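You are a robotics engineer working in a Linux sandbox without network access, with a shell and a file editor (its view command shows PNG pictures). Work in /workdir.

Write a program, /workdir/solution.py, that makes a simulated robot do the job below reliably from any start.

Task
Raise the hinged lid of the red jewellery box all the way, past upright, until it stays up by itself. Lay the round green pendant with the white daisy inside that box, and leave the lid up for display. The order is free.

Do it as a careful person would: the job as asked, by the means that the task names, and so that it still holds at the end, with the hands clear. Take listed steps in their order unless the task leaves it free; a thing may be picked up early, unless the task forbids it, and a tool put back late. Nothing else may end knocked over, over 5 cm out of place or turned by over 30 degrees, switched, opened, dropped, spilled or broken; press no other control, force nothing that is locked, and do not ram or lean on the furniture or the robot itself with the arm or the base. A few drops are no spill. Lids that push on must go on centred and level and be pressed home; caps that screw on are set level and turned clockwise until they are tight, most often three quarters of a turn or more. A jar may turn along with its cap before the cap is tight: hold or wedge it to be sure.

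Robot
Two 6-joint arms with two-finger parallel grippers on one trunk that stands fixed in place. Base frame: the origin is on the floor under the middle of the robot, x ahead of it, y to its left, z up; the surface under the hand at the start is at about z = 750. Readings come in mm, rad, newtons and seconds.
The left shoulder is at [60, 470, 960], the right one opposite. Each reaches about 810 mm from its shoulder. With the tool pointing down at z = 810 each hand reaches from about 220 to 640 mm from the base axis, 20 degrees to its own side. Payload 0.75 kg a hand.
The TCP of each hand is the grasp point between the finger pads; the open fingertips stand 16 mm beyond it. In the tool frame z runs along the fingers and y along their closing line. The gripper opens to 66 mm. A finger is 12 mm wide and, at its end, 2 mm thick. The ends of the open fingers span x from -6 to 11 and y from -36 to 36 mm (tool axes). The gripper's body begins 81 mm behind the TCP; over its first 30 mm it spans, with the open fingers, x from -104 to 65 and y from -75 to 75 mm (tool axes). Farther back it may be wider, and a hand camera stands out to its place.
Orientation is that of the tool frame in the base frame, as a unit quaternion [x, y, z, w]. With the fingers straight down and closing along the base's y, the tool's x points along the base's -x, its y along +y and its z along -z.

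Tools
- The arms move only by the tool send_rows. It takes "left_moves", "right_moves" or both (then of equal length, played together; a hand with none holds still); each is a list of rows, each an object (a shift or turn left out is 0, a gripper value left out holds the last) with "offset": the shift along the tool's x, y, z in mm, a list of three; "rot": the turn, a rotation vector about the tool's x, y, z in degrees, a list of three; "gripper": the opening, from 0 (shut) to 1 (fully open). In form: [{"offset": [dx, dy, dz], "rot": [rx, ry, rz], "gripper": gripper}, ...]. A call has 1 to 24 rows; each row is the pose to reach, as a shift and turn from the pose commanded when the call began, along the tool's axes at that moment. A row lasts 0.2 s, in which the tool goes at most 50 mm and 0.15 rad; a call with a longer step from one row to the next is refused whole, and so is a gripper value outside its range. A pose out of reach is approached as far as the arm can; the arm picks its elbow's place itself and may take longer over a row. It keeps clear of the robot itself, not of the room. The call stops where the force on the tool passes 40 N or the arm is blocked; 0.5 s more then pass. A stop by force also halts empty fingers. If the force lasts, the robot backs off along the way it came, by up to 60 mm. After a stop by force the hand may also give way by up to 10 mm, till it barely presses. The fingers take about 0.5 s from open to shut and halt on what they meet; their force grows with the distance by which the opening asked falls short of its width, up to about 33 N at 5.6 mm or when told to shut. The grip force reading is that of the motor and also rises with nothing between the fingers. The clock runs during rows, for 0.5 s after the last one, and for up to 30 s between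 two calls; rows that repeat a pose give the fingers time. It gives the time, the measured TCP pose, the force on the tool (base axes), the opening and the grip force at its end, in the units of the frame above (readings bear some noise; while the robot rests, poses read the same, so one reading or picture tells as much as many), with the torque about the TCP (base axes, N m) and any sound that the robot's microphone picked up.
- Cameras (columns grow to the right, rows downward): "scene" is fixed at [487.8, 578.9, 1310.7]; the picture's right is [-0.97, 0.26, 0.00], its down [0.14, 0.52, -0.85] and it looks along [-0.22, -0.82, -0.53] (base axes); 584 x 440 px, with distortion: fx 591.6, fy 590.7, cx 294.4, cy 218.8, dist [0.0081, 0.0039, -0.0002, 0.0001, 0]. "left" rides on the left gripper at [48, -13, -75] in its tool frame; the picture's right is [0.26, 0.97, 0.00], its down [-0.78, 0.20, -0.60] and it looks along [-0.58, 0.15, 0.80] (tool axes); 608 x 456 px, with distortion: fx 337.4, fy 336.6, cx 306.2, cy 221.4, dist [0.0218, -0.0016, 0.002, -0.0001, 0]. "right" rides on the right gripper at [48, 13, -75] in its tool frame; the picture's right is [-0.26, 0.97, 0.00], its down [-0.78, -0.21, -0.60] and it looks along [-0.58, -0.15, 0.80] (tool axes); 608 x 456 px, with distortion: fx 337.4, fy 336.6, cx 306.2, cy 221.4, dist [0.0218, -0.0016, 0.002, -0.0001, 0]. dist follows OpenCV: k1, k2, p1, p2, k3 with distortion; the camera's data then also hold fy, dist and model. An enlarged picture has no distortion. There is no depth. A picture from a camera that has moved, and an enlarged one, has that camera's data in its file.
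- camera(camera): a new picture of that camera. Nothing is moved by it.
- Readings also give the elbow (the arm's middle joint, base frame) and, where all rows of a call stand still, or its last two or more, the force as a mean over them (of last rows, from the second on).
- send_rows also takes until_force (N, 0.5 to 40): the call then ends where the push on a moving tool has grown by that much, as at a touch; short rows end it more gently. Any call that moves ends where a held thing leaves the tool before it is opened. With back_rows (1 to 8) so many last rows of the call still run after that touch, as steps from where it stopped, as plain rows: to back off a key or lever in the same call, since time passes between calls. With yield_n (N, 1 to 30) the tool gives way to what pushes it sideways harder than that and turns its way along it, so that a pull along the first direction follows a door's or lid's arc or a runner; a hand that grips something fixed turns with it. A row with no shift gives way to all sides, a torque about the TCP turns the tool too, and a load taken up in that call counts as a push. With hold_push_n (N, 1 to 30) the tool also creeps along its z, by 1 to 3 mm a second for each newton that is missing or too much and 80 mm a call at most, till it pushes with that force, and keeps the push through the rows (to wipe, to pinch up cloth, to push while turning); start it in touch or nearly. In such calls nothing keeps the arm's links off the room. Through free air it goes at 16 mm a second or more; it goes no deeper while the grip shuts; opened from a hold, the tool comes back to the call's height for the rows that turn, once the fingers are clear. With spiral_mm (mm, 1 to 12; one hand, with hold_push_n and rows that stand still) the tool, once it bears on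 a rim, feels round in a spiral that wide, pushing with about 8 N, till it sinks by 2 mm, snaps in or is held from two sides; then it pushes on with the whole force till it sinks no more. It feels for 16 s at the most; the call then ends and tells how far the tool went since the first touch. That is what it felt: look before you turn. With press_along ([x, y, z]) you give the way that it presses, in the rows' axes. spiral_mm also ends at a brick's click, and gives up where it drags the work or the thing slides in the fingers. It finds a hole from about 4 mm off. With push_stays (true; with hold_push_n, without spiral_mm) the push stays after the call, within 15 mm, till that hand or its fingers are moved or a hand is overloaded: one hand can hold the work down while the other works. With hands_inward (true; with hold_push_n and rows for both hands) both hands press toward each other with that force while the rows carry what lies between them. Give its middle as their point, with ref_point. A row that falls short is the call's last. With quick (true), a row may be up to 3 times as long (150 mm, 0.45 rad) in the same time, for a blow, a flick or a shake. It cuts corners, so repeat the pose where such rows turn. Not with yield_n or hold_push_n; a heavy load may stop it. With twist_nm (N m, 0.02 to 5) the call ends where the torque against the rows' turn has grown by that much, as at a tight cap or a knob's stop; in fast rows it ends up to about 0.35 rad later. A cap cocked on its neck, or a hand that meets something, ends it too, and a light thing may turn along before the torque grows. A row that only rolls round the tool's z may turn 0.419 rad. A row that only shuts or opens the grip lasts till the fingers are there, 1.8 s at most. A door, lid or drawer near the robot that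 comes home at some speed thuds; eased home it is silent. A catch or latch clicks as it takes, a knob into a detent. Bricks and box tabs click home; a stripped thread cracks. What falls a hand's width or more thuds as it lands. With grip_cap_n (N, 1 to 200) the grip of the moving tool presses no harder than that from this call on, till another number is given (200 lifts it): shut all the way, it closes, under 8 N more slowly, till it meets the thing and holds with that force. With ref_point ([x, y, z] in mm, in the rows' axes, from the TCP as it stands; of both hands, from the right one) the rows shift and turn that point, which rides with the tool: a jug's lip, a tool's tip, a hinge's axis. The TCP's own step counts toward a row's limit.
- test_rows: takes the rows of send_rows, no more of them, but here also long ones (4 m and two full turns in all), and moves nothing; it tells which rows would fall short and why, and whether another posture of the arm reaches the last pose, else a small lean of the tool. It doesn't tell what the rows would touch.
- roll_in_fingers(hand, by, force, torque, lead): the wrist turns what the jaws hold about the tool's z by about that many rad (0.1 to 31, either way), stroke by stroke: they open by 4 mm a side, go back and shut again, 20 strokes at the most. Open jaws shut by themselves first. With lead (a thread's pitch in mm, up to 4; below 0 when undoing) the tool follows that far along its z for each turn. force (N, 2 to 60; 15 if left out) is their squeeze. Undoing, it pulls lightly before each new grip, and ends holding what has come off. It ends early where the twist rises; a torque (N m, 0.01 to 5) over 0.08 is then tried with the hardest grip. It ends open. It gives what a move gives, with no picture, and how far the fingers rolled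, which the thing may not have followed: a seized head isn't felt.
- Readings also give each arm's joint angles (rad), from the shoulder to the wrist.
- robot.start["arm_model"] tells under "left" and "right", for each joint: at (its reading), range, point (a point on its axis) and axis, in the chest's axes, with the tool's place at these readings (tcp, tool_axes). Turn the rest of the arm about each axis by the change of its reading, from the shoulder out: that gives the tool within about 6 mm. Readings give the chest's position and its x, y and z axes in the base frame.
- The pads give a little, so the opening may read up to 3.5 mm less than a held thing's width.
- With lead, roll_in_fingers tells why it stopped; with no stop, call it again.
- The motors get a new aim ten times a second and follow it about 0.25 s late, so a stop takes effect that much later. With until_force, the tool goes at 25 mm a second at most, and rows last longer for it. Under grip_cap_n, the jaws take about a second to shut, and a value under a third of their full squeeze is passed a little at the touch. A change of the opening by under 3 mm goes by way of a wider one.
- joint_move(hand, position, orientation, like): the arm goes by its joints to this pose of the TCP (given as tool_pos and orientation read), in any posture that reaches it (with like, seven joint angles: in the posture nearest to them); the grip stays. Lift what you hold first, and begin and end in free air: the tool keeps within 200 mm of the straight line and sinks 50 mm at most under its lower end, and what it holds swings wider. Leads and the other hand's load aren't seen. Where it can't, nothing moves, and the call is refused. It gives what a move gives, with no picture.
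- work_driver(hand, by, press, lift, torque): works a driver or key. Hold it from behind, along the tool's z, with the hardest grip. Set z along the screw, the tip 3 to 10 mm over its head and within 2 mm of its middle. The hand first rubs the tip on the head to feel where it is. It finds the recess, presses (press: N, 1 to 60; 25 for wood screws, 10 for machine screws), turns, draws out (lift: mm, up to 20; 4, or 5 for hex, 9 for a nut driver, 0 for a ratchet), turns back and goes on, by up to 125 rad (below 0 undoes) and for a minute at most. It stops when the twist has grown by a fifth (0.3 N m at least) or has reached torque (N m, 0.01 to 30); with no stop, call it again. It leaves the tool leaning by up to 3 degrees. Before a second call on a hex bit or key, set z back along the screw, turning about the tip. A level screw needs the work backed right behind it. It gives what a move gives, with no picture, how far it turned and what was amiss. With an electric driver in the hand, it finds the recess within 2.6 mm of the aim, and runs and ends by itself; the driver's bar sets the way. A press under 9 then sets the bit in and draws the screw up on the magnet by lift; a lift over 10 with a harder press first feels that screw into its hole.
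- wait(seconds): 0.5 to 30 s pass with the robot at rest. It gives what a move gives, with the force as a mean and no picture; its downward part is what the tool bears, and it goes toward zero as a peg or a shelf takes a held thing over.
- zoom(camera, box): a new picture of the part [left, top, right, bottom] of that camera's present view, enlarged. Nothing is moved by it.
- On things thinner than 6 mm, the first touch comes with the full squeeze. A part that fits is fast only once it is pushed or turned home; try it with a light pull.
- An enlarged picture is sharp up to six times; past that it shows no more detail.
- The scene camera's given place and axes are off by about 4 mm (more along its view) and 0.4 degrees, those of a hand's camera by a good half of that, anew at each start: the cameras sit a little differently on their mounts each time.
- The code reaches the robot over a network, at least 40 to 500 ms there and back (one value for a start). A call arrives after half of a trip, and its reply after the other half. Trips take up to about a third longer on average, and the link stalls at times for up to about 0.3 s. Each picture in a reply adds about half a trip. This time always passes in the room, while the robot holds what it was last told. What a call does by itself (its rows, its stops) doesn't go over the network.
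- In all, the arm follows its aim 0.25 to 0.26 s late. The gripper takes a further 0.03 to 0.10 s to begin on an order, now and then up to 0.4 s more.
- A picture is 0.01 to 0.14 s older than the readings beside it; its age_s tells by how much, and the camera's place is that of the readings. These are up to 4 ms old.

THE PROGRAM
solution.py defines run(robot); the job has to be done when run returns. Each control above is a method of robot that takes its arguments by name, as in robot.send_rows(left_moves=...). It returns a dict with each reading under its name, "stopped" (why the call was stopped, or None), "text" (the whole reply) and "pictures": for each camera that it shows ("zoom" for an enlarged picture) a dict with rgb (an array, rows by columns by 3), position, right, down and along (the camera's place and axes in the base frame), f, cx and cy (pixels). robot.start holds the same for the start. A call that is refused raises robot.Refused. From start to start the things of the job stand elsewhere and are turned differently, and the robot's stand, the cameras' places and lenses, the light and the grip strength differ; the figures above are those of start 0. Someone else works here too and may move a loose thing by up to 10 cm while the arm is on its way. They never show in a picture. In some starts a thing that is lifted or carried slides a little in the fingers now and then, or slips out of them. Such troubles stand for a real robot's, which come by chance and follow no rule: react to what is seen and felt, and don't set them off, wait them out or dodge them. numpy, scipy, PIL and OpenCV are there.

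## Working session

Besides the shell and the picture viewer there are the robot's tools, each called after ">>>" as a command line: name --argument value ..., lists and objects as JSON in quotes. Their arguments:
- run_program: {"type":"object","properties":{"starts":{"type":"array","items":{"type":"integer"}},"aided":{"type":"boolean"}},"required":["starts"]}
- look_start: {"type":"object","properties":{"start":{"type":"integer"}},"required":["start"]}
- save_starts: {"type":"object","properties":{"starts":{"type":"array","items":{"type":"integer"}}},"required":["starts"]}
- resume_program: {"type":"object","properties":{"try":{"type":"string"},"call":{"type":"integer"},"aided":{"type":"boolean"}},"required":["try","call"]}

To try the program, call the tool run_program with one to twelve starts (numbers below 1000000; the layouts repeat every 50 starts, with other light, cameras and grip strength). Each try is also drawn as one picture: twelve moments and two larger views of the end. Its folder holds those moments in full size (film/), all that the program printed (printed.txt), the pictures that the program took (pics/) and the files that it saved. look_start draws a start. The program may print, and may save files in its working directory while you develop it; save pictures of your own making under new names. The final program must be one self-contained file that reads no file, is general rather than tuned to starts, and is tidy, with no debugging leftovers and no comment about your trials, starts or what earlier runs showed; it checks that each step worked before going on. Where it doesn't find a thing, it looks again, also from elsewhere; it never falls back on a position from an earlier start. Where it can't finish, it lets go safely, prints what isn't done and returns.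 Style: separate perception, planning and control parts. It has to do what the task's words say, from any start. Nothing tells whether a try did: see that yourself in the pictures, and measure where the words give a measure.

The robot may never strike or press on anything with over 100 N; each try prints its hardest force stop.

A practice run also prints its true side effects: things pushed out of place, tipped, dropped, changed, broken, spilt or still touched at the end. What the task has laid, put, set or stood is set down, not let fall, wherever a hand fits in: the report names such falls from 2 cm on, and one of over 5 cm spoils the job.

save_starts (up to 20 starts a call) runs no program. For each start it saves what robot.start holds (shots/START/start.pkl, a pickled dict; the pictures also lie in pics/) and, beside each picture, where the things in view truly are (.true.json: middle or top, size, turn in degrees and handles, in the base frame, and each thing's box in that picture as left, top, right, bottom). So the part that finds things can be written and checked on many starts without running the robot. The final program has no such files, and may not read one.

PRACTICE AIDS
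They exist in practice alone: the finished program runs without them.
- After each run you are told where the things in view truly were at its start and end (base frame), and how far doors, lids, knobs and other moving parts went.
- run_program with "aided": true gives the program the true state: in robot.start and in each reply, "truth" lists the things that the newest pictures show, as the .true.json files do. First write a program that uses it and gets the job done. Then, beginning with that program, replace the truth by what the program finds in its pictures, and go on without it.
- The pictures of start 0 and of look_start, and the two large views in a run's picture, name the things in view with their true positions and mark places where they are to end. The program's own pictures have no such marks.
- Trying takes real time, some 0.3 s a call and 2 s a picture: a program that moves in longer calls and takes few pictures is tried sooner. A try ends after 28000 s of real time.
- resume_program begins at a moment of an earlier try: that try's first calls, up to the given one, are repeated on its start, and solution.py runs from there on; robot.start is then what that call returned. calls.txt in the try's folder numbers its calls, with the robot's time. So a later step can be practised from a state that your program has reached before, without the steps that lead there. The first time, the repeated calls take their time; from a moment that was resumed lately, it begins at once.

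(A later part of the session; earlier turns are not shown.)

```bash
cd /workdir && wc -l src/* && cat src/a_head.py src/b_see.py
```

```text
  118 src/a_head.py
  208 src/b2_find.py
  223 src/b_see.py
   53 src/c_kin.py
  261 src/d_plan.py
  169 src/e_arm.py
  382 src/f_job.py
 1414 total
"""Open the red jewellery box and lay the green daisy pendant inside it.

The scene camera says roughly where the box and the pendant are. Each hand
then measures its own true pose from their outlines in its camera, pinches the
lid's brass tab and swings it over, and carries the pendant by its rim.

Units are mm and degrees; joint angles are in rad. A pose is a 4 x 4 matrix.
"""
from collections import namedtuple
from functools import lru_cache
from itertools import product

import cv2
import numpy as np
from scipy.optimize import least_squares
from scipy.spatial.transform import Rotation

# --------------------------------------------------------------------------
# Shapes and geometry
# --------------------------------------------------------------------------

TABLE_Z = 750.0
SIDE = {"left": 1, "right": -1}
BASE_PLATE = ((-200, -620, 760), (180, 620, 835))

# Box frame: origin under its middle, x from the tab to the hinge, z up.
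BODY = ((-50, -55, 0), (50, 55, 34))
LID = ((-50, -55, 34), (50, 55, 42))
TAB = ((-61.5, -12, 36), (-50, 12, 39))
HINGE = np.array([51.0, 0.0, 34.0])
INSIDE_HALF = np.array([42.0, 47.0])
FLOOR_HEIGHT = 5.0
RIM_HEIGHT = 34.0
EDGE_RADIUS = 1.5
LID_STOP = 105.0

PENDANT_RADIUS = 24.0
PENDANT_THICKNESS = 3.0

# Tool frame: the middle between the ends of the fingers.
FINGERTIP = np.array([3.3, 0.0, 16.0])
FINGERTIP_HALF_WIDTH = 6.0
FULL_GAP = 66.0
HAND_CAMERA = np.array([48.0, 0.0, -75.0])

inverse = np.linalg.inv


class Failure(Exception):
    """A step that cannot be completed."""


def pose(rotation, position):
    matrix = np.eye(4)
    matrix[:3, :3] = rotation
    matrix[:3, 3] = position
    return matrix


def turn(vector):
    """Rotation matrix of a rotation vector in degrees."""
    return cv2.Rodrigues(np.radians(np.asarray(vector, float)))[0]


def turn_vector(rotation):
    return Rotation.from_matrix(rotation).as_rotvec(degrees=True)


def apply(transform, points):
    return np.asarray(points, float) @ transform[:3, :3].T + transform[:3, 3]


def shifted(transform, shift):
    return pose(transform[:3, :3], transform[:3, 3] + shift)


def at_height(transform, z):
    return shifted(transform, [0, 0, z - transform[2, 3]])


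def nudged(transform, change):
    """The pose shifted by change[:3] and turned in place by change[3:]."""
    return pose(turn(change[3:]) @ transform[:3, :3], transform[:3, 3] + change[:3])


def difference(goal, start):
    """The change that nudges start onto goal."""
    return np.r_[goal[:3, 3] - start[:3, 3], turn_vector(goal[:3, :3] @ start[:3, :3].T)]


def unit(vectors):
    return vectors / (np.linalg.norm(vectors, axis=-1, keepdims=True) + 1e-12)


def circle(radius):
    angles = np.radians(np.arange(0, 360, 15))
    return radius * np.column_stack([np.cos(angles), np.sin(angles), 0 * angles])


def corners(block, inset=0.0):
    low, high = np.add(block[0], inset), np.subtract(block[1], inset)
    return np.array(np.meshgrid(*zip(low, high))).reshape(3, -1).T


def box_pose(x, y, yaw, z=TABLE_Z):
    return pose(turn([0, 0, yaw]), [x, y, z])


def yaw_of(box):
    return np.degrees(np.arctan2(box[1, 0], box[0, 0]))


def lid_pose(angle):
    """Takes points of the shut lid to their place at this angle (box frame)."""
    rotation = turn([0, angle, 0])
    return pose(rotation, HINGE - rotation @ HINGE)


# --------------------------------------------------------------------------
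# Perception
# --------------------------------------------------------------------------

class View:
    """A picture with its camera model; the camera frame is right, down, along."""

    def __init__(self, picture):
        self.rgb = cv2.GaussianBlur(np.asarray(picture["rgb"], np.float32), (0, 0), 0.8)
        axes = np.column_stack([picture[name] for name in ("right", "down", "along")])
        self.pose = pose(Rotation.from_matrix(axes).as_matrix(), picture["position"])
        self.f = picture["f"]
        self.matrix = np.array([[self.f, 0, picture["cx"]],
                                [0, picture.get("fy", self.f), picture["cy"]],
                                [0, 0, 1.0]])
        self.distortion = np.array(picture.get("dist", np.zeros(5)), float)
        self.hidden = np.zeros(self.rgb.shape[:2], bool)

    def rays(self, pixels):
        """Unit rays through pixels, in the camera frame."""
        pixels = np.asarray(pixels, float).reshape(-1, 1, 2)
        if not len(pixels):
            return np.zeros((0, 3))
        flat = cv2.undistortPoints(pixels, self.matrix, self.distortion).reshape(-1, 2)
        return unit(np.column_stack([flat, np.ones(len(flat))]))

    def pixels(self, points, camera):
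        """Pixels of points, given in the same frame as the camera's pose. Far
        outside the picture, where the lens model fails, it is not applied."""
        seen = apply(inverse(camera), points).reshape(-1, 3)
        seen[:, 2] = np.maximum(seen[:, 2], 1.0)
        beyond = np.maximum(np.linalg.norm(seen[:, :2], axis=1) / (1.5 * seen[:, 2]), 1.0)
        seen[:, 2] *= beyond
        pixels = cv2.projectPoints(seen, np.zeros(3), np.zeros(3), self.matrix, self.distortion)[0]
        return self.matrix[:2, 2] + (pixels[:, 0] - self.matrix[:2, 2]) * beyond[:, None]

    def region(self, points, camera, grow=0):
        """Mask of the pixels that the hull of these points covers."""
        mask = np.zeros(self.hidden.shape, np.uint8)
        if apply(inverse(camera), points)[:, 2].mean() > 0:
            hull = cv2.convexHull(np.rint(self.pixels(points, camera)).astype(np.int32))
            cv2.fillConvexPoly(mask, hull, 1)
        return grown(mask, grow)


def on_level(camera, rays, height):
    """Where camera rays meet a level plane."""
    directions = rays @ camera[:3, :3].T
    reach = (height - camera[2, 3]) / np.minimum(directions[:, 2:], -1e-3)
    return camera[:3, 3] + reach * directions


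def grown(mask, pixels):
    disc = cv2.getStructuringElement(cv2.MORPH_ELLIPSE, (2 * pixels + 1,) * 2)
    return cv2.dilate(mask.astype(np.uint8), disc) > 0


def hull_of(mask):
    hull = cv2.convexHull(np.column_stack(np.nonzero(mask)[::-1]))
    return cv2.fillConvexPoly(np.zeros(mask.shape, np.uint8), hull, 1) > 0


def blobs(mask, least_area):
    """Connected parts of a mask, the largest first."""
    count, labels, stats, _ = cv2.connectedComponentsWithStats(mask.astype(np.uint8))
    order = sorted(range(1, count), key=lambda i: -stats[i, cv2.CC_STAT_AREA])
    return [labels == i for i in order if stats[i, cv2.CC_STAT_AREA] >= least_area]


def crimson(view):
    """Mask of the box's colour, and a channel in which its edges stand out."""
    r, g, b = view.rgb.transpose(2, 0, 1)
    channel = r + b - 2 * g
    mask = (channel > 5 + 0.08 * (r + g + b)) & (g - b < 0.2 * (r - g)) & (r - b > 0.1 * (r - g))
    return mask & ~view.hidden, channel


def brass(view):
    r, g, b = view.rgb.transpose(2, 0, 1)
    channel = g - b
    mask = (channel > np.minimum(6 + 0.27 * g, 45)) & (np.abs(r - g) < 0.8 * channel)
    return mask & ~view.hidden, channel


def green(view):
    r, g, b = view.rgb.transpose(2, 0, 1)
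    channel = g - (r + b) / 2
    mask = (channel > 5 + 0.1 * g) & (g - r > 0.08 * g) & (g - b > 0.08 * g)
    return mask & ~view.hidden, channel


def profiles(image, points, normals, steps):
    """The image sampled along each point's normal."""
    where = (points[:, None] + normals[:, None] * steps[:, None]).astype(np.float32)
    return cv2.remap(image, where[..., 0], where[..., 1], cv2.INTER_LINEAR,
                     borderMode=cv2.BORDER_REPLICATE)


def steepest(points, normals, steps, slope):
    """The points moved along their normals to where the slope peaks."""
    weight = np.maximum(slope, 0) ** 4 + 1e-12
    return points + normals * ((weight * steps).sum(1) / weight.sum(1))[:, None]


def outline(view, mask, channel, skip=None, count=300):
    """Rays to the sharp, unhidden parts of a mask's outer edge."""
    blocked = grown(view.hidden, 3) if skip is None else grown(view.hidden, 3) | skip
    blocked[:4] = blocked[-4:] = blocked[:, :4] = blocked[:, -4:] = True
    steps = np.arange(-4, 4.1, 0.5)
    found = [np.zeros((0, 2))]
    for contour in cv2.findContours(mask.astype(np.uint8), cv2.RETR_EXTERNAL,
                                    cv2.CHAIN_APPROX_NONE)[0]:
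        points = contour[:, 0]
        if len(points) < 20:
            continue
        along = np.roll(points, -4, 0) - np.roll(points, 4, 0)
        normals = unit(np.column_stack([-along[:, 1], along[:, 0]]))
        values = profiles(channel, points, normals, steps)
        slope = -np.gradient(values, 0.5, axis=1)
        sharp = slope.max(1) > np.maximum(2.5, 0.1 * values.max(1))
        keep = sharp & ~blocked[points[:, 1], points[:, 0]]
        found.append(steepest(points, normals, steps, slope)[keep])
    found = np.vstack(found)
    return view.rays(found[::max(1, len(found) // count)])


def outside_block(block, to_camera, rays, radius):
    """The angle by which each ray passes outside a block with rounded edges."""
    points = apply(to_camera, corners(block, radius))
    flat = points[:, :2] / np.maximum(points[:, 2:], 1.0)
    starts = points[cv2.convexHull(flat.astype(np.float32), returnPoints=False).ravel()]
    ends = np.roll(starts, -1, 0)
    along = unit(ends - starts)
    foot = starts - along * (starts * along).sum(1, keepdims=True)
    planes = unit(np.cross(ends, starts)) - radius * foot / (foot ** 2).sum(1, keepdims=True)
    return (rays @ planes.T).max(1)


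def softened(errors, scale):
    """Residuals whose squares follow a Cauchy loss."""
    return np.sign(errors) * scale * np.sqrt(np.log1p((errors / scale) ** 2))


class BoxOutline:
    """The edges of the box and of its tab in one picture."""

    def __init__(self, view, blob):
        self.view = view
        self.brass, self.brass_channel = brass(view)
        self.edge = outline(view, blob, crimson(view)[1], skip=grown(self.brass, 4))
        self.tab_edge = np.zeros((0, 3))

    def find_tab(self, camera, box, angle):
        """Adopts the brass patch that lies where this pose puts the tab."""
        self.tab_edge = np.zeros((0, 3))
        expected = self.view.region(apply(box @ lid_pose(angle), corners(TAB, -3)), camera)
        for patch in blobs(self.brass, 0.1 * expected.sum() + 10):
            if (patch & expected).sum() > 0.6 * patch.sum():
                self.tab_edge = outline(self.view, patch, self.brass_channel, count=60)
                return

    def errors(self, camera, box, angle):
        """How far, in pixels, each edge point lies from the model's outline."""
        body = inverse(camera) @ box
        lid = body @ lid_pose(angle)
        red = np.minimum(outside_block(BODY, body, self.edge, EDGE_RADIUS),
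                         outside_block(LID, lid, self.edge, EDGE_RADIUS))
        return self.view.f * np.r_[red, outside_block(TAB, lid, self.tab_edge, 0.8)]


def finger_edges(view, mount):
    """Tool-frame points on the open fingers' outline, their pixels and normals."""
    points, pixels, normals = [], [], []
    for side in (-1, 1):
        for start, end, count in (((-2.3, 33.5, 14), (-17.4, 37.5, -29), 25),
                                  ((6.3, 33.3, 16), (-0.1, 33.3, 16), 10),
                                  ((14.2, 46.7, -12), (8.7, 36.3, 14), 25)):
            points.append(np.linspace(start, end, count) * [1, side, 1])
            pixels.append(view.pixels(points[-1], mount))
            along = unit(pixels[-1][-1] - pixels[-1][0])
            normals.append(np.tile([-side * along[1], side * along[0]], (count, 1)))
    return np.vstack(points), np.vstack(pixels), np.vstack(normals)


def finger_hull(gap, side):
    """Corners of one finger in the tool frame."""
    shape = np.array([[-1.6, 0, 16], [8.3, 0, 16], [-1.6, 2.4, 16], [8.3, 2.4, 16],
                      [-25, 6.4, -49], [32, 6.4, -49], [-16, 28, -49], [22.5, 28, -49]])
    return (shape + [0, gap / 2, 0]) * [1, side, 1]


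def measure_mount(view, nominal):
    """A hand camera's pose in the tool frame, from the outline of the open
    fingers, and how well that outline showed (0 to 1)."""
    image = cv2.GaussianBlur(np.log(view.rgb + 20), (0, 0), 1.2)
    slope_x, slope_y = cv2.Sobel(image, -1, 1, 0) / 8, cv2.Sobel(image, -1, 0, 1) / 8
    points, pixels, normals = finger_edges(view, nominal)
    seen = apply(inverse(nominal), points)
    shifts = np.mgrid[-7:7.1:0.5, -7:7.1:0.5, -13.5:14:1.5].reshape(3, -1).T
    moved = seen - shifts[:, None]
    where = pixels + view.f * (moved[..., :2] / moved[..., 2:] - seen[:, :2] / seen[:, 2:])
    where = np.rint(where).astype(int).clip(0, np.array(image.shape[1::-1]) - 1)
    u, v = where[..., 0], where[..., 1]
    slope = (slope_x[v, u] * normals[:, :1] + slope_y[v, u] * normals[:, 1:]).max(2)
    scores = np.tanh(slope / 0.06).mean(1)

    def mount(change):
        return nominal @ pose(turn(change[3:]), change[:3])

    def residuals(change, edge, across):
        errors = ((finger_edges(view, mount(change))[1] - edge) * across).sum(1)
        return np.r_[softened(errors, 0.7), change / [3, 3, 6, 0.15, 0.15, 0.3]]

    change = np.r_[shifts[scores.argmax()], 0, 0, 0]
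    for width in (4, 2.5):
        _, pixels, normals = finger_edges(view, mount(change))
        steps = np.arange(-width, width + 0.1, 0.5)
        values = profiles(np.sqrt(view.rgb + 10), pixels, normals, steps)
        edge = steepest(pixels, normals, steps, np.linalg.norm(np.gradient(values, axis=1), axis=2))
        change = least_squares(residuals, change, args=(edge, normals)).x
    return mount(change), scores.max()
```

```bash
cd /workdir && cat src/b2_find.py src/c_kin.py
```

```text
BoxSight = namedtuple("BoxSight", "pose angle agreement")


def box_region(view, camera, box, angle, grow=0):
    return (view.region(apply(box, corners(BODY)), camera, grow)
            | view.region(apply(box @ lid_pose(angle), corners(LID)), camera, grow))


def fit_box(view, camera, blob):
    """The box that best explains a crimson patch, seen from a known pose, or None."""
    seen = BoxOutline(view, blob)
    ray = view.rays(np.mean(np.nonzero(blob), axis=1)[::-1])
    per_mm = view.f / np.linalg.norm(on_level(camera, ray, TABLE_Z + 30)[0] - camera[:3, 3])
    if len(seen.edge) < 60 or not 4000 < blob.sum() / per_mm ** 2 < 80000:
        return None

    def residuals(x, scale):
        errors = seen.errors(camera, box_pose(*x[:4]), x[4]) / per_mm
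        beyond = x[4] - np.clip(x[4], 0, LID_STOP)
        return np.r_[softened(errors, scale), (x[3] - TABLE_Z) / 2, 10 * beyond]

    best = None
    for angle, middle in ((0, [0, 0, 25]), (50, [10, 0, 45]), (100, [30, 0, 45])):
        x, y, _ = on_level(camera, ray, TABLE_Z + middle[2])[0] - middle
        for yaw in (0, -35, 35):
            fit = least_squares(residuals, [x, y, yaw, TABLE_Z, angle], args=(5,), max_nfev=30).x
            seen.find_tab(camera, box_pose(*fit[:4]), fit[4])
            fit = least_squares(residuals, fit, args=(1.5,), max_nfev=30).x
            box = box_pose(*fit[:4])
            region = box_region(view, camera, box, fit[4]) & ~view.hidden
            close = np.abs(seen.errors(camera, box, fit[4])) < max(1.5 * per_mm, 1.5)
            agreement = close.mean() * (region & blob).sum() / (region | blob).sum()
            if agreement > (0.5 if best is None else best.agreement):
                foot = on_level(camera, unit(apply(inverse(camera), [box[:3, 3]])), TABLE_Z)[0]
                best = BoxSight(pose(box[:3, :3], foot), fit[4], agreement)
    return best


def find_box(view, camera):
    """The box, shut or open, anywhere in a picture; or None."""
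    mask = crimson(view)[0]
    sights = [fit_box(view, camera, blob & mask) for blob in blobs(grown(mask, 2), 400)[:3]]
    return max(filter(None, sights), key=lambda sight: sight.agreement, default=None)


class PendantOutline:
    """The rim of the pendant's painted face in one picture."""

    def __init__(self, view, face, middle):
        self.view = view
        self.middle = middle
        self.edge = outline(view, face, green(view)[1])

    def errors(self, camera, middle):
        """How far, in pixels, each rim point lies from a level disc at middle."""
        spots = on_level(camera, self.edge, middle[2])
        off = np.linalg.norm(spots - middle, axis=1) - PENDANT_RADIUS
        return off * self.view.f / np.linalg.norm(middle - camera[:3, 3])


def find_pendant(view, camera, height):
    """The green disc with the white daisy, with its face at about this height."""
    mask = green(view)[0]
    best, best_error = None, 0.3
    for blob in blobs(~grown(~grown(mask, 2), 2), 25):
        hull = cv2.convexHull(np.column_stack(np.nonzero(blob)[::-1]))
        face = cv2.fillConvexPoly(np.zeros(blob.shape, np.uint8), hull, 1) > 0
        spots = on_level(camera, view.rays(hull), height)[:, :2].astype(np.float32)
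        middle, radius = cv2.minEnclosingCircle(spots)
        roundness = cv2.contourArea(spots) / (np.pi * radius ** 2 + 1e-6)
        darkest = view.rgb.min(2)
        white = (darkest > 0.7 * view.rgb.max(2)) & (darkest > 1.2 * np.median(darkest[blob & mask]))
        error = abs(radius / PENDANT_RADIUS - 1)
        if error < best_error and roundness > 0.55 and 0.15 < white[face].mean() < 0.65:
            best, best_error = PendantOutline(view, face, np.r_[middle, height]), error
    return best


def find_clutter(view, camera, middle):
    """Points of the table around middle that bright or coloured things cover."""
    grid = np.stack(np.mgrid[-240:241:4, -240:241:4, 0:1], -1)[:, :, 0] + middle
    where = view.pixels(grid, camera).reshape(*grid.shape[:2], 2).astype(np.float32)
    shown = cv2.remap(np.uint8(~view.hidden), where, None, cv2.INTER_NEAREST) > 0
    colour = cv2.remap(view.rgb, where, None, cv2.INTER_LINEAR)
    colour[~shown] = np.median(colour[shown], axis=0)
    odd = np.log((colour + 15) / (cv2.medianBlur(np.uint8(colour), 35) + 15.0))
    return grid[shown & ((odd.mean(2) > 0.55) | (np.ptp(odd, axis=2) > 0.3))]


class HandEye:
    """Learns from one hand's pictures where that hand truly is.

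    The state holds the offsets of the six joint readings (degrees), the box's
    x, y and yaw, and the table's height. What these leave unexplained in the
    newest picture is kept as a small local correction.
    """

    LOCAL_SPREAD = np.array([0.8, 0.8, 1.0, 0.25, 0.25, 0.25])

    def __init__(self, kinematics, mount):
        self.kinematics = kinematics
        self.mount = mount
        self.state = np.r_[np.zeros(9), TABLE_Z]
        self.covariance = np.diag([1.2, 0.5, 0.7, 2.5, 1.8, 2.5, 7, 7, 0.7, 3]) ** 2
        self.local = np.zeros(6)

    @property
    def box(self):
        return box_pose(*self.state[6:])

    @property
    def table(self):
        return self.state[9]

    def expect_box(self, box, spread=(7, 7, 0.7)):
        """Forgets where the box was, and takes this pose as a first guess."""
        self.state[6:9] = *box[:2, 3], yaw_of(box)
        self.covariance[6:9] = self.covariance[:, 6:9] = 0
        self.covariance[6:9, 6:9] = np.diag(spread) ** 2

    def tool(self, joints):
        return nudged(self.kinematics.forward(joints + np.radians(self.state[:6])), self.local)

    def camera(self, joints):
        return self.tool(joints) @ self.mount

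    def joints_for(self, tool, seed):
        """The joint readings at which the hand truly has this pose, or None."""
        offsets = np.radians(self.state[:6])
        joints = self.kinematics.solve(nudged(tool, -self.local), seed + offsets)
        return None if joints is None else joints - offsets

    def _unpack(self, x, joints):
        state = self.state + np.linalg.cholesky(self.covariance) @ x[:10]
        tool = self.kinematics.forward(joints + np.radians(state[:6]))
        return nudged(tool, x[10:16] * self.LOCAL_SPREAD) @ self.mount, state, x[16:]

    def _fit(self, x, joints, errors, scale):
        """One robust fit. Each unknown in x counts in its own standard deviations."""
        def residuals(x):
            pixels = softened(errors(*self._unpack(x, joints)), scale)
            return np.r_[pixels * 7 / np.sqrt(len(pixels) * scale), x]

        return least_squares(residuals, x, method="lm", max_nfev=600)

    def _adopt(self, fit, joints):
        root = np.linalg.cholesky(self.covariance)
        self.state = self._unpack(fit.x, joints)[1]
        self.local = fit.x[10:16] * self.LOCAL_SPREAD
        self.covariance = root @ inverse(fit.jac.T @ fit.jac)[:10, :10] @ root.T
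        self.covariance += np.diag([0.05] * 6 + [1, 1, 0.3, 0.1]) ** 2

    def see_box(self, view, joints, angle, angle_spread):
        """Fits the box, with its lid near this angle. None if the picture disagrees."""
        expected = box_region(view, self.camera(joints), self.box, angle, 15)
        parts = [blob for blob in blobs(crimson(view)[0], 0.01 * expected.sum() + 50)
                 if (blob & expected).sum() > 0.4 * blob.sum()]
        if not parts:
            return None
        seen = BoxOutline(view, np.any(parts, axis=0))
        if len(seen.edge) < 100:
            return None

        def model(camera, state, extra):
            return camera, box_pose(*state[6:]), angle + angle_spread * extra[0]

        def errors(*unknowns):
            return seen.errors(*model(*unknowns))

        x = np.zeros(17)
        for scale in (12, 3):
            x = self._fit(x, joints, errors, scale).x
        seen.find_tab(*model(*self._unpack(x, joints)))
        fit = self._fit(x, joints, errors, 1)
        camera, box, lid = model(*self._unpack(fit.x, joints))
        agreement = np.mean(np.abs(seen.errors(camera, box, lid)) < 2)
        on_lid = view.region(apply(box @ lid_pose(lid), corners(LID)), camera) & ~view.hidden
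        lid_shows = (on_lid & hull_of(np.any(parts, axis=0))).sum() / (on_lid.sum() + 1)
        trace("box", agreement, lid_shows, np.linalg.norm(fit.x), lid, len(seen.tab_edge), self._unpack(fit.x, joints)[1], fit.x[10:16] * self.LOCAL_SPREAD)
        surprising = np.linalg.norm(fit.x) > 6 or np.linalg.norm(fit.x[6:9]) > 3
        if agreement < 0.7 or lid_shows < 0.7 or surprising:
            return None
        self._adopt(fit, joints)
        return BoxSight(box, lid, agreement)

    def see_pendant(self, view, joints, level=0.0):
        """The middle of the pendant's face as it lies at this level above the table."""
        top = level + PENDANT_THICKNESS
        seen = find_pendant(view, self.camera(joints), self.table + top)
        if seen is None or len(seen.edge) < 60:
            return None

        def model(camera, state, extra):
            return camera, np.r_[seen.middle[:2] + 40 * extra, state[9] + top]

        def errors(*unknowns):
            return seen.errors(*model(*unknowns))

        fit = self._fit(self._fit(np.zeros(18), joints, errors, 4).x, joints, errors, 1)
        camera, middle = model(*self._unpack(fit.x, joints))
        agreement = np.mean(np.abs(seen.errors(camera, middle)) < 2)
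        trace("pendant", agreement, np.linalg.norm(fit.x), middle, self._unpack(fit.x, joints)[1], fit.x[10:16] * self.LOCAL_SPREAD)
        if agreement < 0.6 or np.linalg.norm(fit.x) > 7:
            return None
        self._adopt(fit, joints)
        return middle


# --------------------------------------------------------------------------
# Planning
# --------------------------------------------------------------------------

class Kinematics:
    """One arm's six moving joints."""

    JOINTS = [0, 1, 3, 4, 5, 6]

    def __init__(self, start, hand):
        model = start["arm_model"][hand]
        chest = pose(np.transpose(start["chest axes"]), start["chest position"])
        self.rest = np.array(model["at"])[self.JOINTS]
        self.limits = np.array(model["range"])[self.JOINTS]
        self.points = apply(chest, model["point"])[self.JOINTS]
        self.axes = unit(np.array(model["axis"])[self.JOINTS] @ chest[:3, :3].T)
        tool = chest @ pose(np.transpose(model["tool_axes"]), model["tcp"])
        self.tool = pose(Rotation.from_matrix(tool[:3, :3]).as_matrix(), tool[:3, 3])
        self.shoulder = self.points[1]
        self.wrist_in_tool = apply(inverse(self.tool), self.points[4])

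    def chain(self, joints):
        """The tool's pose, and each joint's axis and place."""
        link, axes, places = np.eye(4), [], []
        for axis, point, angle in zip(self.axes, self.points, joints - self.rest):
            axes.append(link[:3, :3] @ axis)
            places.append(apply(link, point))
            rotation = cv2.Rodrigues(axis * angle)[0]
            link = link @ pose(rotation, point - rotation @ point)
        return link @ self.tool, np.array(axes), np.array(places)

    def forward(self, joints):
        return self.chain(joints)[0]

    def solve(self, goal, seed=None):
        """The joint angles near the seed that reach a pose, or None."""
        joints = np.array(self.rest if seed is None else seed, float)
        for _ in range(40):
            tool, axes, places = self.chain(joints)
            error = difference(goal, tool)
            if np.abs(error).max() < 0.01:
                inside = (joints > self.limits[:, 0] + 0.1) & (joints < self.limits[:, 1] - 0.1)
                return joints if inside.all() else None
            jacobian = np.vstack([np.cross(axes, tool[:3, 3] - places).T, np.degrees(axes).T])
            step = np.linalg.solve(jacobian.T @ jacobian + np.eye(6), jacobian.T @ error)
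            joints += step * min(1.0, 0.3 / np.abs(step).max())
        return None

    def stretch(self, tool):
        """The distance from shoulder to wrist with the tool at this pose."""
        return np.linalg.norm(apply(tool, self.wrist_in_tool) - self.shoulder)
```

```bash
cd /workdir && cat src/d_plan.py
```

```text
MAX_STRETCH = 578.0
EASY_STRETCH = 555.0
OVER_TABLE = 16.0
OVER_RIM = RIM_HEIGHT + 7
TAB_GAP = 44.0
APPROACH_GAP = 2 * PENDANT_RADIUS + 14
RELEASE_GAP = 2 * PENDANT_RADIUS + 4
PULL = 65.0
SEARCH_PLACES = ((240, 0), (260, 200), (460, 250), (500, 50))  # x, and y to the hand's own side
BOX_LEANS = (20, 25)
TABLE_LEANS = (0, 10, -10, 20, -20, 30)
PINCH = FINGERTIP - [0, 0, 4]
PINCH_SPOT = np.array([-59.0, 0.0, 37.5])
PUSH_SPOT = np.array([-34.0, 0.0, 30.0])

Grasp = namedtuple("Grasp", "yaw lean room")
Placing = namedtuple("Placing", "spot yaw in_box")  # in the box frame
Transfer = namedtuple("Transfer", "grasp placing")


class World:
    """What is known so far; the pendant's place is the middle of its underside."""

    def __init__(self):
        self.box = None
        self.lid_angle = 0.0
        self.pendant = None
        self.clutter = np.zeros((0, 3))
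        self.missed_yaws = []

    def within_box(self, point):
        return (np.abs(apply(inverse(self.box), point)[:2]) < INSIDE_HALF).all()

    def room(self, tool, gap=FULL_GAP):
        """The hand's distance from the box and from the robot's base plate.
        The lid and the plate are given a wider berth."""
        points = apply(tool, hand_points(gap))
        plate = distance_to_block(points, BASE_PLATE).min() - 6
        if self.box is None:
            return plate
        points = apply(inverse(self.box), points)
        inside = np.maximum((INSIDE_HALF - np.abs(points[:, :2])).min(1), 0)
        walls = np.hypot(distance_to_block(points, BODY), inside)
        points = apply(inverse(lid_pose(self.lid_angle)), points)
        lid = np.minimum(distance_to_block(points, LID), distance_to_block(points, TAB))
        return min(walls.min(), lid.min() / 2, plate)

    def room_for_load(self, tool):
        """The same for a hand with the pendant, which is to pass clutter only high up."""
        ring = apply(tool, FINGERTIP) + circle(PENDANT_RADIUS + 3)
        walls = distance_to_block(apply(inverse(self.box), ring), BODY).min()
        clutter = self.clutter_distance(ring) - 5 if ring[0, 2] < TABLE_Z + RIM_HEIGHT else np.inf
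        return min(self.room(tool, RELEASE_GAP), walls, clutter)

    def clutter_distance(self, points):
        offsets = self.clutter[:, None, :2] - np.atleast_2d(points)[:, :2]
        return np.linalg.norm(offsets, axis=2).min(initial=1000)


def hand_pose(point, yaw, lean, grip=FINGERTIP):
    """The tool's pose with its grip point at a place. The fingers point down
    and lean towards the heading yaw; their closing line is level."""
    rotation = turn([0, 0, yaw]) @ turn([0, 180 - lean, 0])
    return pose(rotation, point - rotation @ grip)


def rim_pose(foot, yaw, lean):
    """The tool's pose around the pendant whose underside is centred on foot.
    A leaning hand takes the rim nearer to the lower corner of its fingertips."""
    aside = np.clip(0.12 * lean, -3, 3)
    lift = (FINGERTIP_HALF_WIDTH - abs(aside)) * abs(np.sin(np.radians(lean)))
    return hand_pose(np.add(foot, [0, 0, lift]), yaw, lean, FINGERTIP + [aside, 0, 0])


def tab_pose(box, angle, leans, spot=PINCH_SPOT):
    """The tool's pose while it pinches the tab with the lid at this angle."""
    lean = np.interp(angle, [0, 70, LID_STOP], leans)
    return box @ hand_pose(apply(lid_pose(angle), spot), 0, lean, PINCH)


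def push_pose(box, angle, lean):
    """The tool's pose with its fingertips on the inside of the lid at this angle."""
    return box @ hand_pose(apply(lid_pose(angle), PUSH_SPOT), 0, lean)


def parking_pose(hand):
    return hand_pose([280, SIDE[hand] * 400, TABLE_Z + 210], -SIDE[hand] * 20, 5)


def backed_off(tool, back, up):
    """The pose drawn back against its heading and raised."""
    forward = unit(np.cross(tool[:3, 1], [0, 0, 1]))
    return shifted(tool, [0, 0, up] - back * forward)


@lru_cache
def hand_points(gap):
    """Points that stand for the hand's bulk, in the tool frame."""
    parts = [finger_hull(gap, -1), finger_hull(gap, 1),
             corners(((-18, -75, -100), (20, 75, -70))),
             corners(((-108, -24, -135), (-58, 24, -91))),
             corners(((38, -26, -100), (66, 26, -70)))]
    first, second = np.triu_indices(8, 1)
    return np.vstack([np.linspace(part[first], part[second], 9).reshape(-1, 3) for part in parts])


def distance_to_block(points, block):
    beyond = np.maximum(np.subtract(block[0], points), np.subtract(points, block[1]))
    return np.linalg.norm(np.maximum(beyond, 0), axis=-1)


def heading(kinematics, point):
    """The direction from the shoulder to a point."""
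    x, y = point[:2] - kinematics.shoulder[:2]
    return np.degrees(np.arctan2(y, x))


def comfortable(kinematics, tool, stretch=MAX_STRETCH):
    """Whether the arm reaches a pose with elbow and wrist both bent."""
    if kinematics.stretch(tool) > stretch:
        return False
    joints = kinematics.solve(tool)
    return joints is not None and joints[4] > 0.2


def plan_view(world, kinematics, target, distance, height=105):
    """A pose from which the hand's camera sees a place on the table, with the
    base plate out of the line of sight."""
    for farther, higher, swing in product(range(0, 400, 25), (0, 60), (0, -25, 25, -50, 50, -75, 75)):
        above = hand_pose([*target[:2], TABLE_Z], heading(kinematics, target) + swing, 12)
        tool = backed_off(above, distance + farther, height + higher)
        if (apply(tool, HAND_CAMERA)[0] > BASE_PLATE[1][0] + 70 and world.room(tool, FULL_GAP) > 12
                and comfortable(kinematics, tool, EASY_STRETCH)):
            return tool
    raise Failure(f"there is no view of {np.round(target)}")


def plan_swing(world, kinematics):
    """The hand's leans at the start, middle and end of the lid's arc, or None."""
    for stretch, first, last in product((EASY_STRETCH, MAX_STRETCH), (30, 15, 0), range(25, 51, 5)):
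        leans = (first, max(first + 15, last), last)
        path = [tab_pose(world.box, angle, leans) for angle in (0, 50, LID_STOP + 5)]
        points = apply(backed_off(path[0], 15, 0), hand_points(TAB_GAP))
        if (distance_to_block(points, BASE_PLATE).min() > 8
                and all(comfortable(kinematics, tool, stretch) for tool in path)):
            return leans
    return None


def plan_grasp(world, kinematics, foot, lean, near_yaw=None):
    """The roomiest way to stand around the pendant at a place, or None."""
    straight = heading(kinematics, foot)
    options = []
    for yaw in straight + np.arange(-100, 101, 10):
        tool = rim_pose(foot, yaw, lean)
        if kinematics.stretch(tool) > MAX_STRETCH:
            continue
        room = world.room(tool, APPROACH_GAP)
        tips = apply(tool, FINGERTIP + [[0, APPROACH_GAP / 2, 0], [0, -APPROACH_GAP / 2, 0]])
        score = (min(room, 15) + min(world.clutter_distance(tips), 20) / 2
                 - 0.02 * abs(yaw - (straight if near_yaw is None else near_yaw))
                 - 3 * sum(abs(yaw - missed) < 15 for missed in world.missed_yaws))
        options.append((score, Grasp(yaw, lean, room)))
    for _, grasp in sorted(options, reverse=True):
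        if grasp.room > 2 and comfortable(kinematics, rim_pose(foot, grasp.yaw, lean)):
            return grasp
    return None


def plan_placing(world, kinematics, lean):
    """The roomiest way to set the pendant on the box's floor, or None."""
    straight = heading(kinematics, world.box[:3, 3]) - yaw_of(world.box)
    options = []
    for yaw, x, y in product(range(-60, 61, 10), range(0, 9, 2), range(-8, 9, 4)):
        spot = (x, y, FLOOR_HEIGHT)
        tool = world.box @ rim_pose(spot, yaw, lean)
        if abs(yaw - straight) < 70 and kinematics.stretch(tool) <= MAX_STRETCH:
            room = world.room(tool, RELEASE_GAP)
            if room > 3:
                options.append((room - 0.01 * abs(yaw - straight), spot, yaw))
    for _, spot, yaw in sorted(options, reverse=True):
        if comfortable(kinematics, world.box @ rim_pose(spot, yaw, lean)):
            return Placing(spot, yaw, True)
    return None


def plan_delivery(world, kinematics):
    """How one hand brings the pendant straight into the box, or None."""
    for lean in BOX_LEANS:
        grasp = plan_grasp(world, kinematics, world.pendant, lean)
        placing = grasp and grasp.room > 5 and plan_placing(world, kinematics, lean)
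        if placing:
            return Transfer(grasp, placing)
    return None


def plan_relay(world, giver, takers):
    """How one hand brings the pendant to a bare place on the table from which
    a hand can deliver it, or None."""
    grasps = filter(None, (plan_grasp(world, giver, world.pendant, lean) for lean in TABLE_LEANS))
    grasps = sorted(grasps, key=lambda grasp: 0.1 * abs(grasp.lean) - min(grasp.room, 10))
    ways = [(taker, lean) for lean in BOX_LEANS for taker in takers
            if plan_placing(world, taker, lean)]
    ways = [way for way in ways if way[1] == ways[0][1]]

    def cost(spot):
        place = apply(world.box, spot)
        return np.linalg.norm(place - world.pendant) - 10 * min(world.clutter_distance(place), 55)

    def handy(place):
        around = place + [[12, 12, 0], [12, -12, 0], [-12, 12, 0], [-12, -12, 0]]
        return any(all(plan_grasp(world, taker, foot, lean) for foot in around)
                   for taker, lean in ways)

    spots = np.mgrid[-230:-20:15, -210:211:15, 0:1].reshape(3, -1).T
    spots = spots[(distance_to_block(spots, BODY) > 2 * PENDANT_RADIUS)
                  & (distance_to_block(apply(world.box, spots), BASE_PLATE) > 90)]
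    for grasp, spot in product(grasps, sorted(spots, key=cost)):
        place = apply(world.box, spot)
        release = plan_grasp(world, giver, place, grasp.lean, grasp.yaw)
        if release and release.room > 10 and handy(place):
            return Transfer(grasp, Placing(spot, release.yaw - yaw_of(world.box), False))
    return None


def plan_pull(world, kinematics):
    """The shut hand's pose with its tips on the front of a pendant that lies
    too near the base plate to be gripped, or None."""
    if distance_to_block(world.pendant, BASE_PLATE) > PULL:
        return None
    spot = world.pendant + [PENDANT_RADIUS - 10, 0, PENDANT_THICKNESS]
    straight = heading(kinematics, spot)
    options = []
    for swing, lean in product(range(-120, 121, 10), (10, 20, 30, 40)):
        room = world.room(rim_pose(spot, straight + swing, lean), 0)
        options.append((min(room, 12) - 0.02 * (abs(swing) + lean), room, swing, lean))
    for _, room, swing, lean in sorted(options, reverse=True):
        tool = rim_pose(spot, straight + swing, lean)
        if room > -3 and all(comfortable(kinematics, shifted(tool, [x, 0, 0])) for x in (0, PULL)):
            return tool
    return None


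def plan_route(start, goal, levels, room, margin):
    """Poses that lead from start to goal above the lowest of these levels that
    leaves room. Where the straight way is tight, the hand turns after or
    before it shifts."""
    needed = min(margin, room(start) - 1, room(goal) - 1)

    def free(first, second):
        change = difference(second, first)
        return all(room(nudged(first, share * change)) >= needed for share in np.linspace(0, 1, 25))

    for level in levels:
        first, last = (at_height(tool, max(level, tool[2, 3])) for tool in (start, goal))
        for middle in (last, pose(first[:3, :3], last[:3, 3]), pose(last[:3, :3], first[:3, 3])):
            if free(first, middle) and free(middle, last):
                return [first, middle, last, goal]
    return [first, last, goal]
```

```bash
cd /workdir && cat src/e_arm.py; cat dev/trace.py dev/drop.py dev/build.sh dev/sum.sh dev/lk.py
```

```text
# --------------------------------------------------------------------------
# Control
# --------------------------------------------------------------------------

def joint_lag(joints, direction):
    """How far each soft joint rests from its command, by gravity and friction,
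    after moving in a direction (-1 to 1)."""
    shoulder = np.degrees(joints[1])
    sag = np.array([0, 0.75 + 0.02 * shoulder, 0.4, 0, 0.1, 0])
    friction = np.array([0.15, 0.88 + 0.007 * shoulder, 0.4, 0.15, 0.22, 0.15])
    return np.radians(sag - friction * direction)


class Arm:
    """Moves one hand to true poses and takes its pictures."""

    ROW_TIME = 0.2
    MAX_ROWS = 24

    def __init__(self, robot, hand):
        self.robot, self.hand = robot, hand
        self.kinematics = Kinematics(robot.start, hand)
        self.read(robot.start)
        self.home = self.kinematics.forward(self.joints)
        view = View(robot.start["pictures"][hand])
        self.nominal_mount = inverse(self.home) @ view.pose
        mount, self.mount_score = measure_mount(view, self.nominal_mount)
        self.eye = HandEye(self.kinematics, mount)
        self.command = self.joints.copy()
        self.command_known = False

    def read(self, reply):
        self.joints = np.array(reply[f"{self.hand}_joint angles"])[Kinematics.JOINTS]
        self.gap = reply[f"{self.hand}_finger_gap"]
        self.stopped = reply["stopped"]
        self.reply = reply  #DEV

    @property
    def tool(self):
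        return self.eye.tool(self.joints)

    @property
    def tip(self):
        return apply(self.tool, FINGERTIP)

    def look(self):
        """A new picture from this hand, with the fingers marked as hidden."""
        view = View(self.robot.camera(camera=self.hand)["pictures"][self.hand])
        joints = self.kinematics.solve(view.pose @ inverse(self.nominal_mount), self.joints)
        if joints is not None:
            self.joints = joints
        if self.mount_score < 0.8 and self.gap > FULL_GAP - 0.5:
            mount, score = measure_mount(view, self.nominal_mount)
            if score > self.mount_score:
                self.eye.mount, self.mount_score = mount, score
        for side in (-1, 1):
            view.hidden |= view.region(finger_hull(self.gap, side), self.eye.mount, 3)
        keep(self, view)
        return view

    def solve(self, tool, seed):
        joints = self.eye.joints_for(tool, seed)
        if joints is None:
            raise Failure(f"the {self.hand} hand cannot reach {np.round(tool[:3, 3])}")
        return joints

    def jump(self, tool):
        """Goes through free air by the robot's own joint move."""
        goal = self.solve(tool, self.kinematics.rest)
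        command = goal - joint_lag(goal, np.clip((goal - self.joints) / 0.01, -1, 1))
        aim = self.kinematics.forward(command)
        self.read(self.robot.joint_move(
            hand=self.hand, position=aim[:3, 3].tolist(),
            orientation=Rotation.from_matrix(aim[:3, :3]).as_quat().tolist(),
            like=np.insert(command, 2, 0).tolist()))
        self.note_command(command, absolute=True)
        trace("jump", self.hand, self.tip, difference(tool, self.tool), self.stopped)

    def note_command(self, command, absolute=False):
        """Rows count from the last command, which a stop leaves uncertain."""
        self.command = self.joints.copy() if self.stopped else command
        self.command_known = not self.stopped and (absolute or self.command_known)
        if self.stopped:
            trace("STOP", self.tip, self.gap, self.reply[self.hand + "_contact_force"])
            raise Failure(self.stopped)

    def send(self, commands, gap=None, **options):
        """Plays joint commands, one a row, and lets the arm come to rest."""
        j0, c0 = self.joints.copy(), self.command.copy()  #DEV
        commands = commands + commands[-1:] * 2
        for first in range(0, len(commands), self.MAX_ROWS):
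            batch = commands[first:first + self.MAX_ROWS]
            origin = inverse(self.kinematics.forward(self.command))
            rows = []
            for command in batch:
                step = origin @ self.kinematics.forward(command)
                rows.append({"offset": step[:3, 3].tolist(),
                             "rot": turn_vector(step[:3, :3]).tolist()})
                if gap is not None:
                    rows[-1]["gripper"] = float(np.clip(gap / FULL_GAP, 0, 1))
            self.read(self.robot.send_rows(**{f"{self.hand}_moves": rows}, **options))
            self.note_command(batch[-1])
        lagdata(self, j0, c0, commands)  #DEV

    def steps(self, start, end):
        """Joint commands from start to end, none too long for one row."""
        change = difference(self.kinematics.forward(end), self.kinematics.forward(start))
        count = int(max(np.linalg.norm(change[:3]) / 45, np.linalg.norm(change[3:]) / 7.5)) + 1
        return list(np.linspace(start, end, count + 1)[1:])

    def follow(self, poses, speed, gap=None):
        """Goes along straight lines through true poses, at a speed in mm/s."""
        joints, last = self.joints, self.tool
        lag = self.joints - self.command
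        commands = []
        for goal in poses:
            change = difference(goal, last)
            rows = max(np.linalg.norm(change[:3]) / (speed * self.ROW_TIME),
                       np.linalg.norm(change[3:]) / 5) - 1e-3
            for share in np.linspace(0, 1, int(np.ceil(rows)) + 1)[1:]:
                target = self.solve(nudged(last, share * change), joints)
                lag = np.clip(lag - 12 * (target - joints),
                              joint_lag(target, 1), joint_lag(target, -1))
                commands += self.steps(commands[-1] if commands else self.command, target - lag)
                joints = target
            last = goal
        self.send(commands or [self.command], gap)
        trace("follow", self.hand, self.tip, difference(last, self.tool), self.gap, self.reply[self.hand + "_contact_force"], self.kinematics.stretch(self.tool))

    def settle(self, goal, tolerance=1.2):
        """Nudges the joints that friction has left short of a true pose."""
        for _ in range(5):
            if np.linalg.norm(apply(goal, FINGERTIP) - self.tip) < tolerance:
                return
            target = self.solve(goal, self.joints)
            error = target - self.joints
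            lag = self.joints - self.command
            lag = np.where(error > 0, np.minimum(lag, joint_lag(target, 1)),
                           np.maximum(lag, joint_lag(target, -1)))
            command = np.where(np.abs(error) > 0.0013, target - lag, self.command)
            self.send(self.steps(self.command, command))
            trace("settle", self.hand, self.tip, difference(goal, self.tool))

    def relax(self):
        """Takes most of the strain off the shoulder and elbow, without moving the hand."""
        slack = self.joints - joint_lag(self.joints, 0)
        self.send(self.steps(self.command, self.command + (slack - self.command) * [0, 0.7, 0.7, 0, 0, 0]))
        trace("relax", self.hand, self.tip, self.reply[self.hand + "_contact_force"])

    def touch_down(self, goal):
        """Lowers the hand to a pose, and on in small steps until it sinks no more."""
        self.follow([shifted(goal, [0, 0, -0.5])], 20)
        for _ in range(4):
            height = self.tip[2]
            lower = self.solve(shifted(self.tool, [0, 0, -1.7]), self.joints)
            self.send([self.command + lower - self.joints])
            trace("probe", self.hand, self.tip, difference(goal, self.tool), self.reply[self.hand + "_contact_force"])
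            if self.tip[2] > height - 0.8 and self.tool[2, 3] < goal[2, 3] + 1.5:
                break
        self.relax()

    def set_gap(self, gap, force=200, rows=1):
        self.send([self.command] * rows, gap, grip_cap_n=force)
        trace("gap", self.hand, self.tip, self.gap, self.reply[self.hand + "_grasp_force"], self.reply[self.hand + "_contact_force"])

    def holds(self, width):
        return width - 4 < self.gap < width + 1.5


import pickle, copy
_kept=[0]
def trace(*a):
    def f(x):
        if isinstance(x,(np.ndarray,list,tuple)): return '['+' '.join('%.1f'%v for v in np.ravel(x))+']'
        if isinstance(x,(float,np.floating)): return '%.2f'%x
        return '' if x is None else str(x)
    open('trace.txt','a').write(' '.join(f(x) for x in a)+'\n')
def keep(arm,view):
    v=copy.copy(view); v.rgb=view.rgb.astype(np.float16); e=arm.eye
    pickle.dump(dict(view=v.__dict__,hand=arm.hand,joints=arm.joints,gap=arm.gap,kin=arm.kinematics.__dict__,eye={k:x for k,x in e.__dict__.items() if k!='kinematics'}),open('look%02d.pkl'%_kept[0],'wb'))
    trace('look',_kept[0],arm.hand,arm.reply['t'],arm.tip); _kept[0]+=1

import sys
def lagdata(arm,j0,c0,commands):
    pickle.dump(dict(hand=arm.hand,j0=j0,c0=c0,commands=np.array(commands),j=arm.joints,known=arm.command_known,who=(sys._getframe(2).f_code.co_name,sys._getframe(3).f_code.co_name)),open('lag.pkl','ab'))

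def run(robot):
    import random
    rnd=random.Random(str(robot.start['left_tool_pos']))
    job=Job(robot); carry=job.carry; n=[0]
    def bad(goal,height):
        w=job.world; arm=job.arm
        if n[0]<DROPS and w.within_box(apply(goal,FINGERTIP)):
            n[0]+=1
            x=-46+rnd.uniform(*RANGE)
            for back in np.arange(110,0,-0.5):
                g=backed_off(goal,back,0)
                if apply(inverse(w.box)@g,FINGERTIP+[2.4,0,0])[0]>x: break
            carry(g,height); arm.set_gap(54); print('dropped at',round(x+46,1))
            raise Failure('dev drop %d'%n[0])
        carry(goal,height)
    job.carry=bad; job.work(); job.Z(job.world.box[:3,3]+[-30,0,20],70)
cd /workdir; cat src/a_head.py dev/trace.py src/b_see.py src/b2_find.py src/c_kin.py src/d_plan.py src/e_arm.py src/f_job.py > solution.py
for d in runs/$1_*; do echo "== $d"; grep -E "^(FAIL|STOP|miss|laid|confirm|plan|leans|state)" $d/trace.txt | cut -c1-110; done
import pickle,sys,cv2,numpy as np
sys.path.insert(0,'dev')
run=sys.argv[1];cols=int(sys.argv[2]);ims=[]
for a in sys.argv[3:]:
    r,n=(a.split(':') if ':' in a else (run,a))
    d=pickle.load(open(f'runs/{r}/look{int(n):02d}.pkl','rb'))
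    im=(255*(d['view']['rgb'].astype(np.float32).clip(0,255)/255)**0.75).astype(np.uint8)[...,::-1].copy()
    im=cv2.resize(im,(456,342),interpolation=cv2.INTER_AREA)
    cv2.putText(im,a,(5,20),0,0.6,(0,255,255),2);ims.append(im)
while len(ims)%cols: ims.append(ims[0]*0)
cv2.imwrite('dev/m.png',np.vstack([np.hstack(ims[i:i+cols]) for i in range(0,len(ims),cols)]))
```

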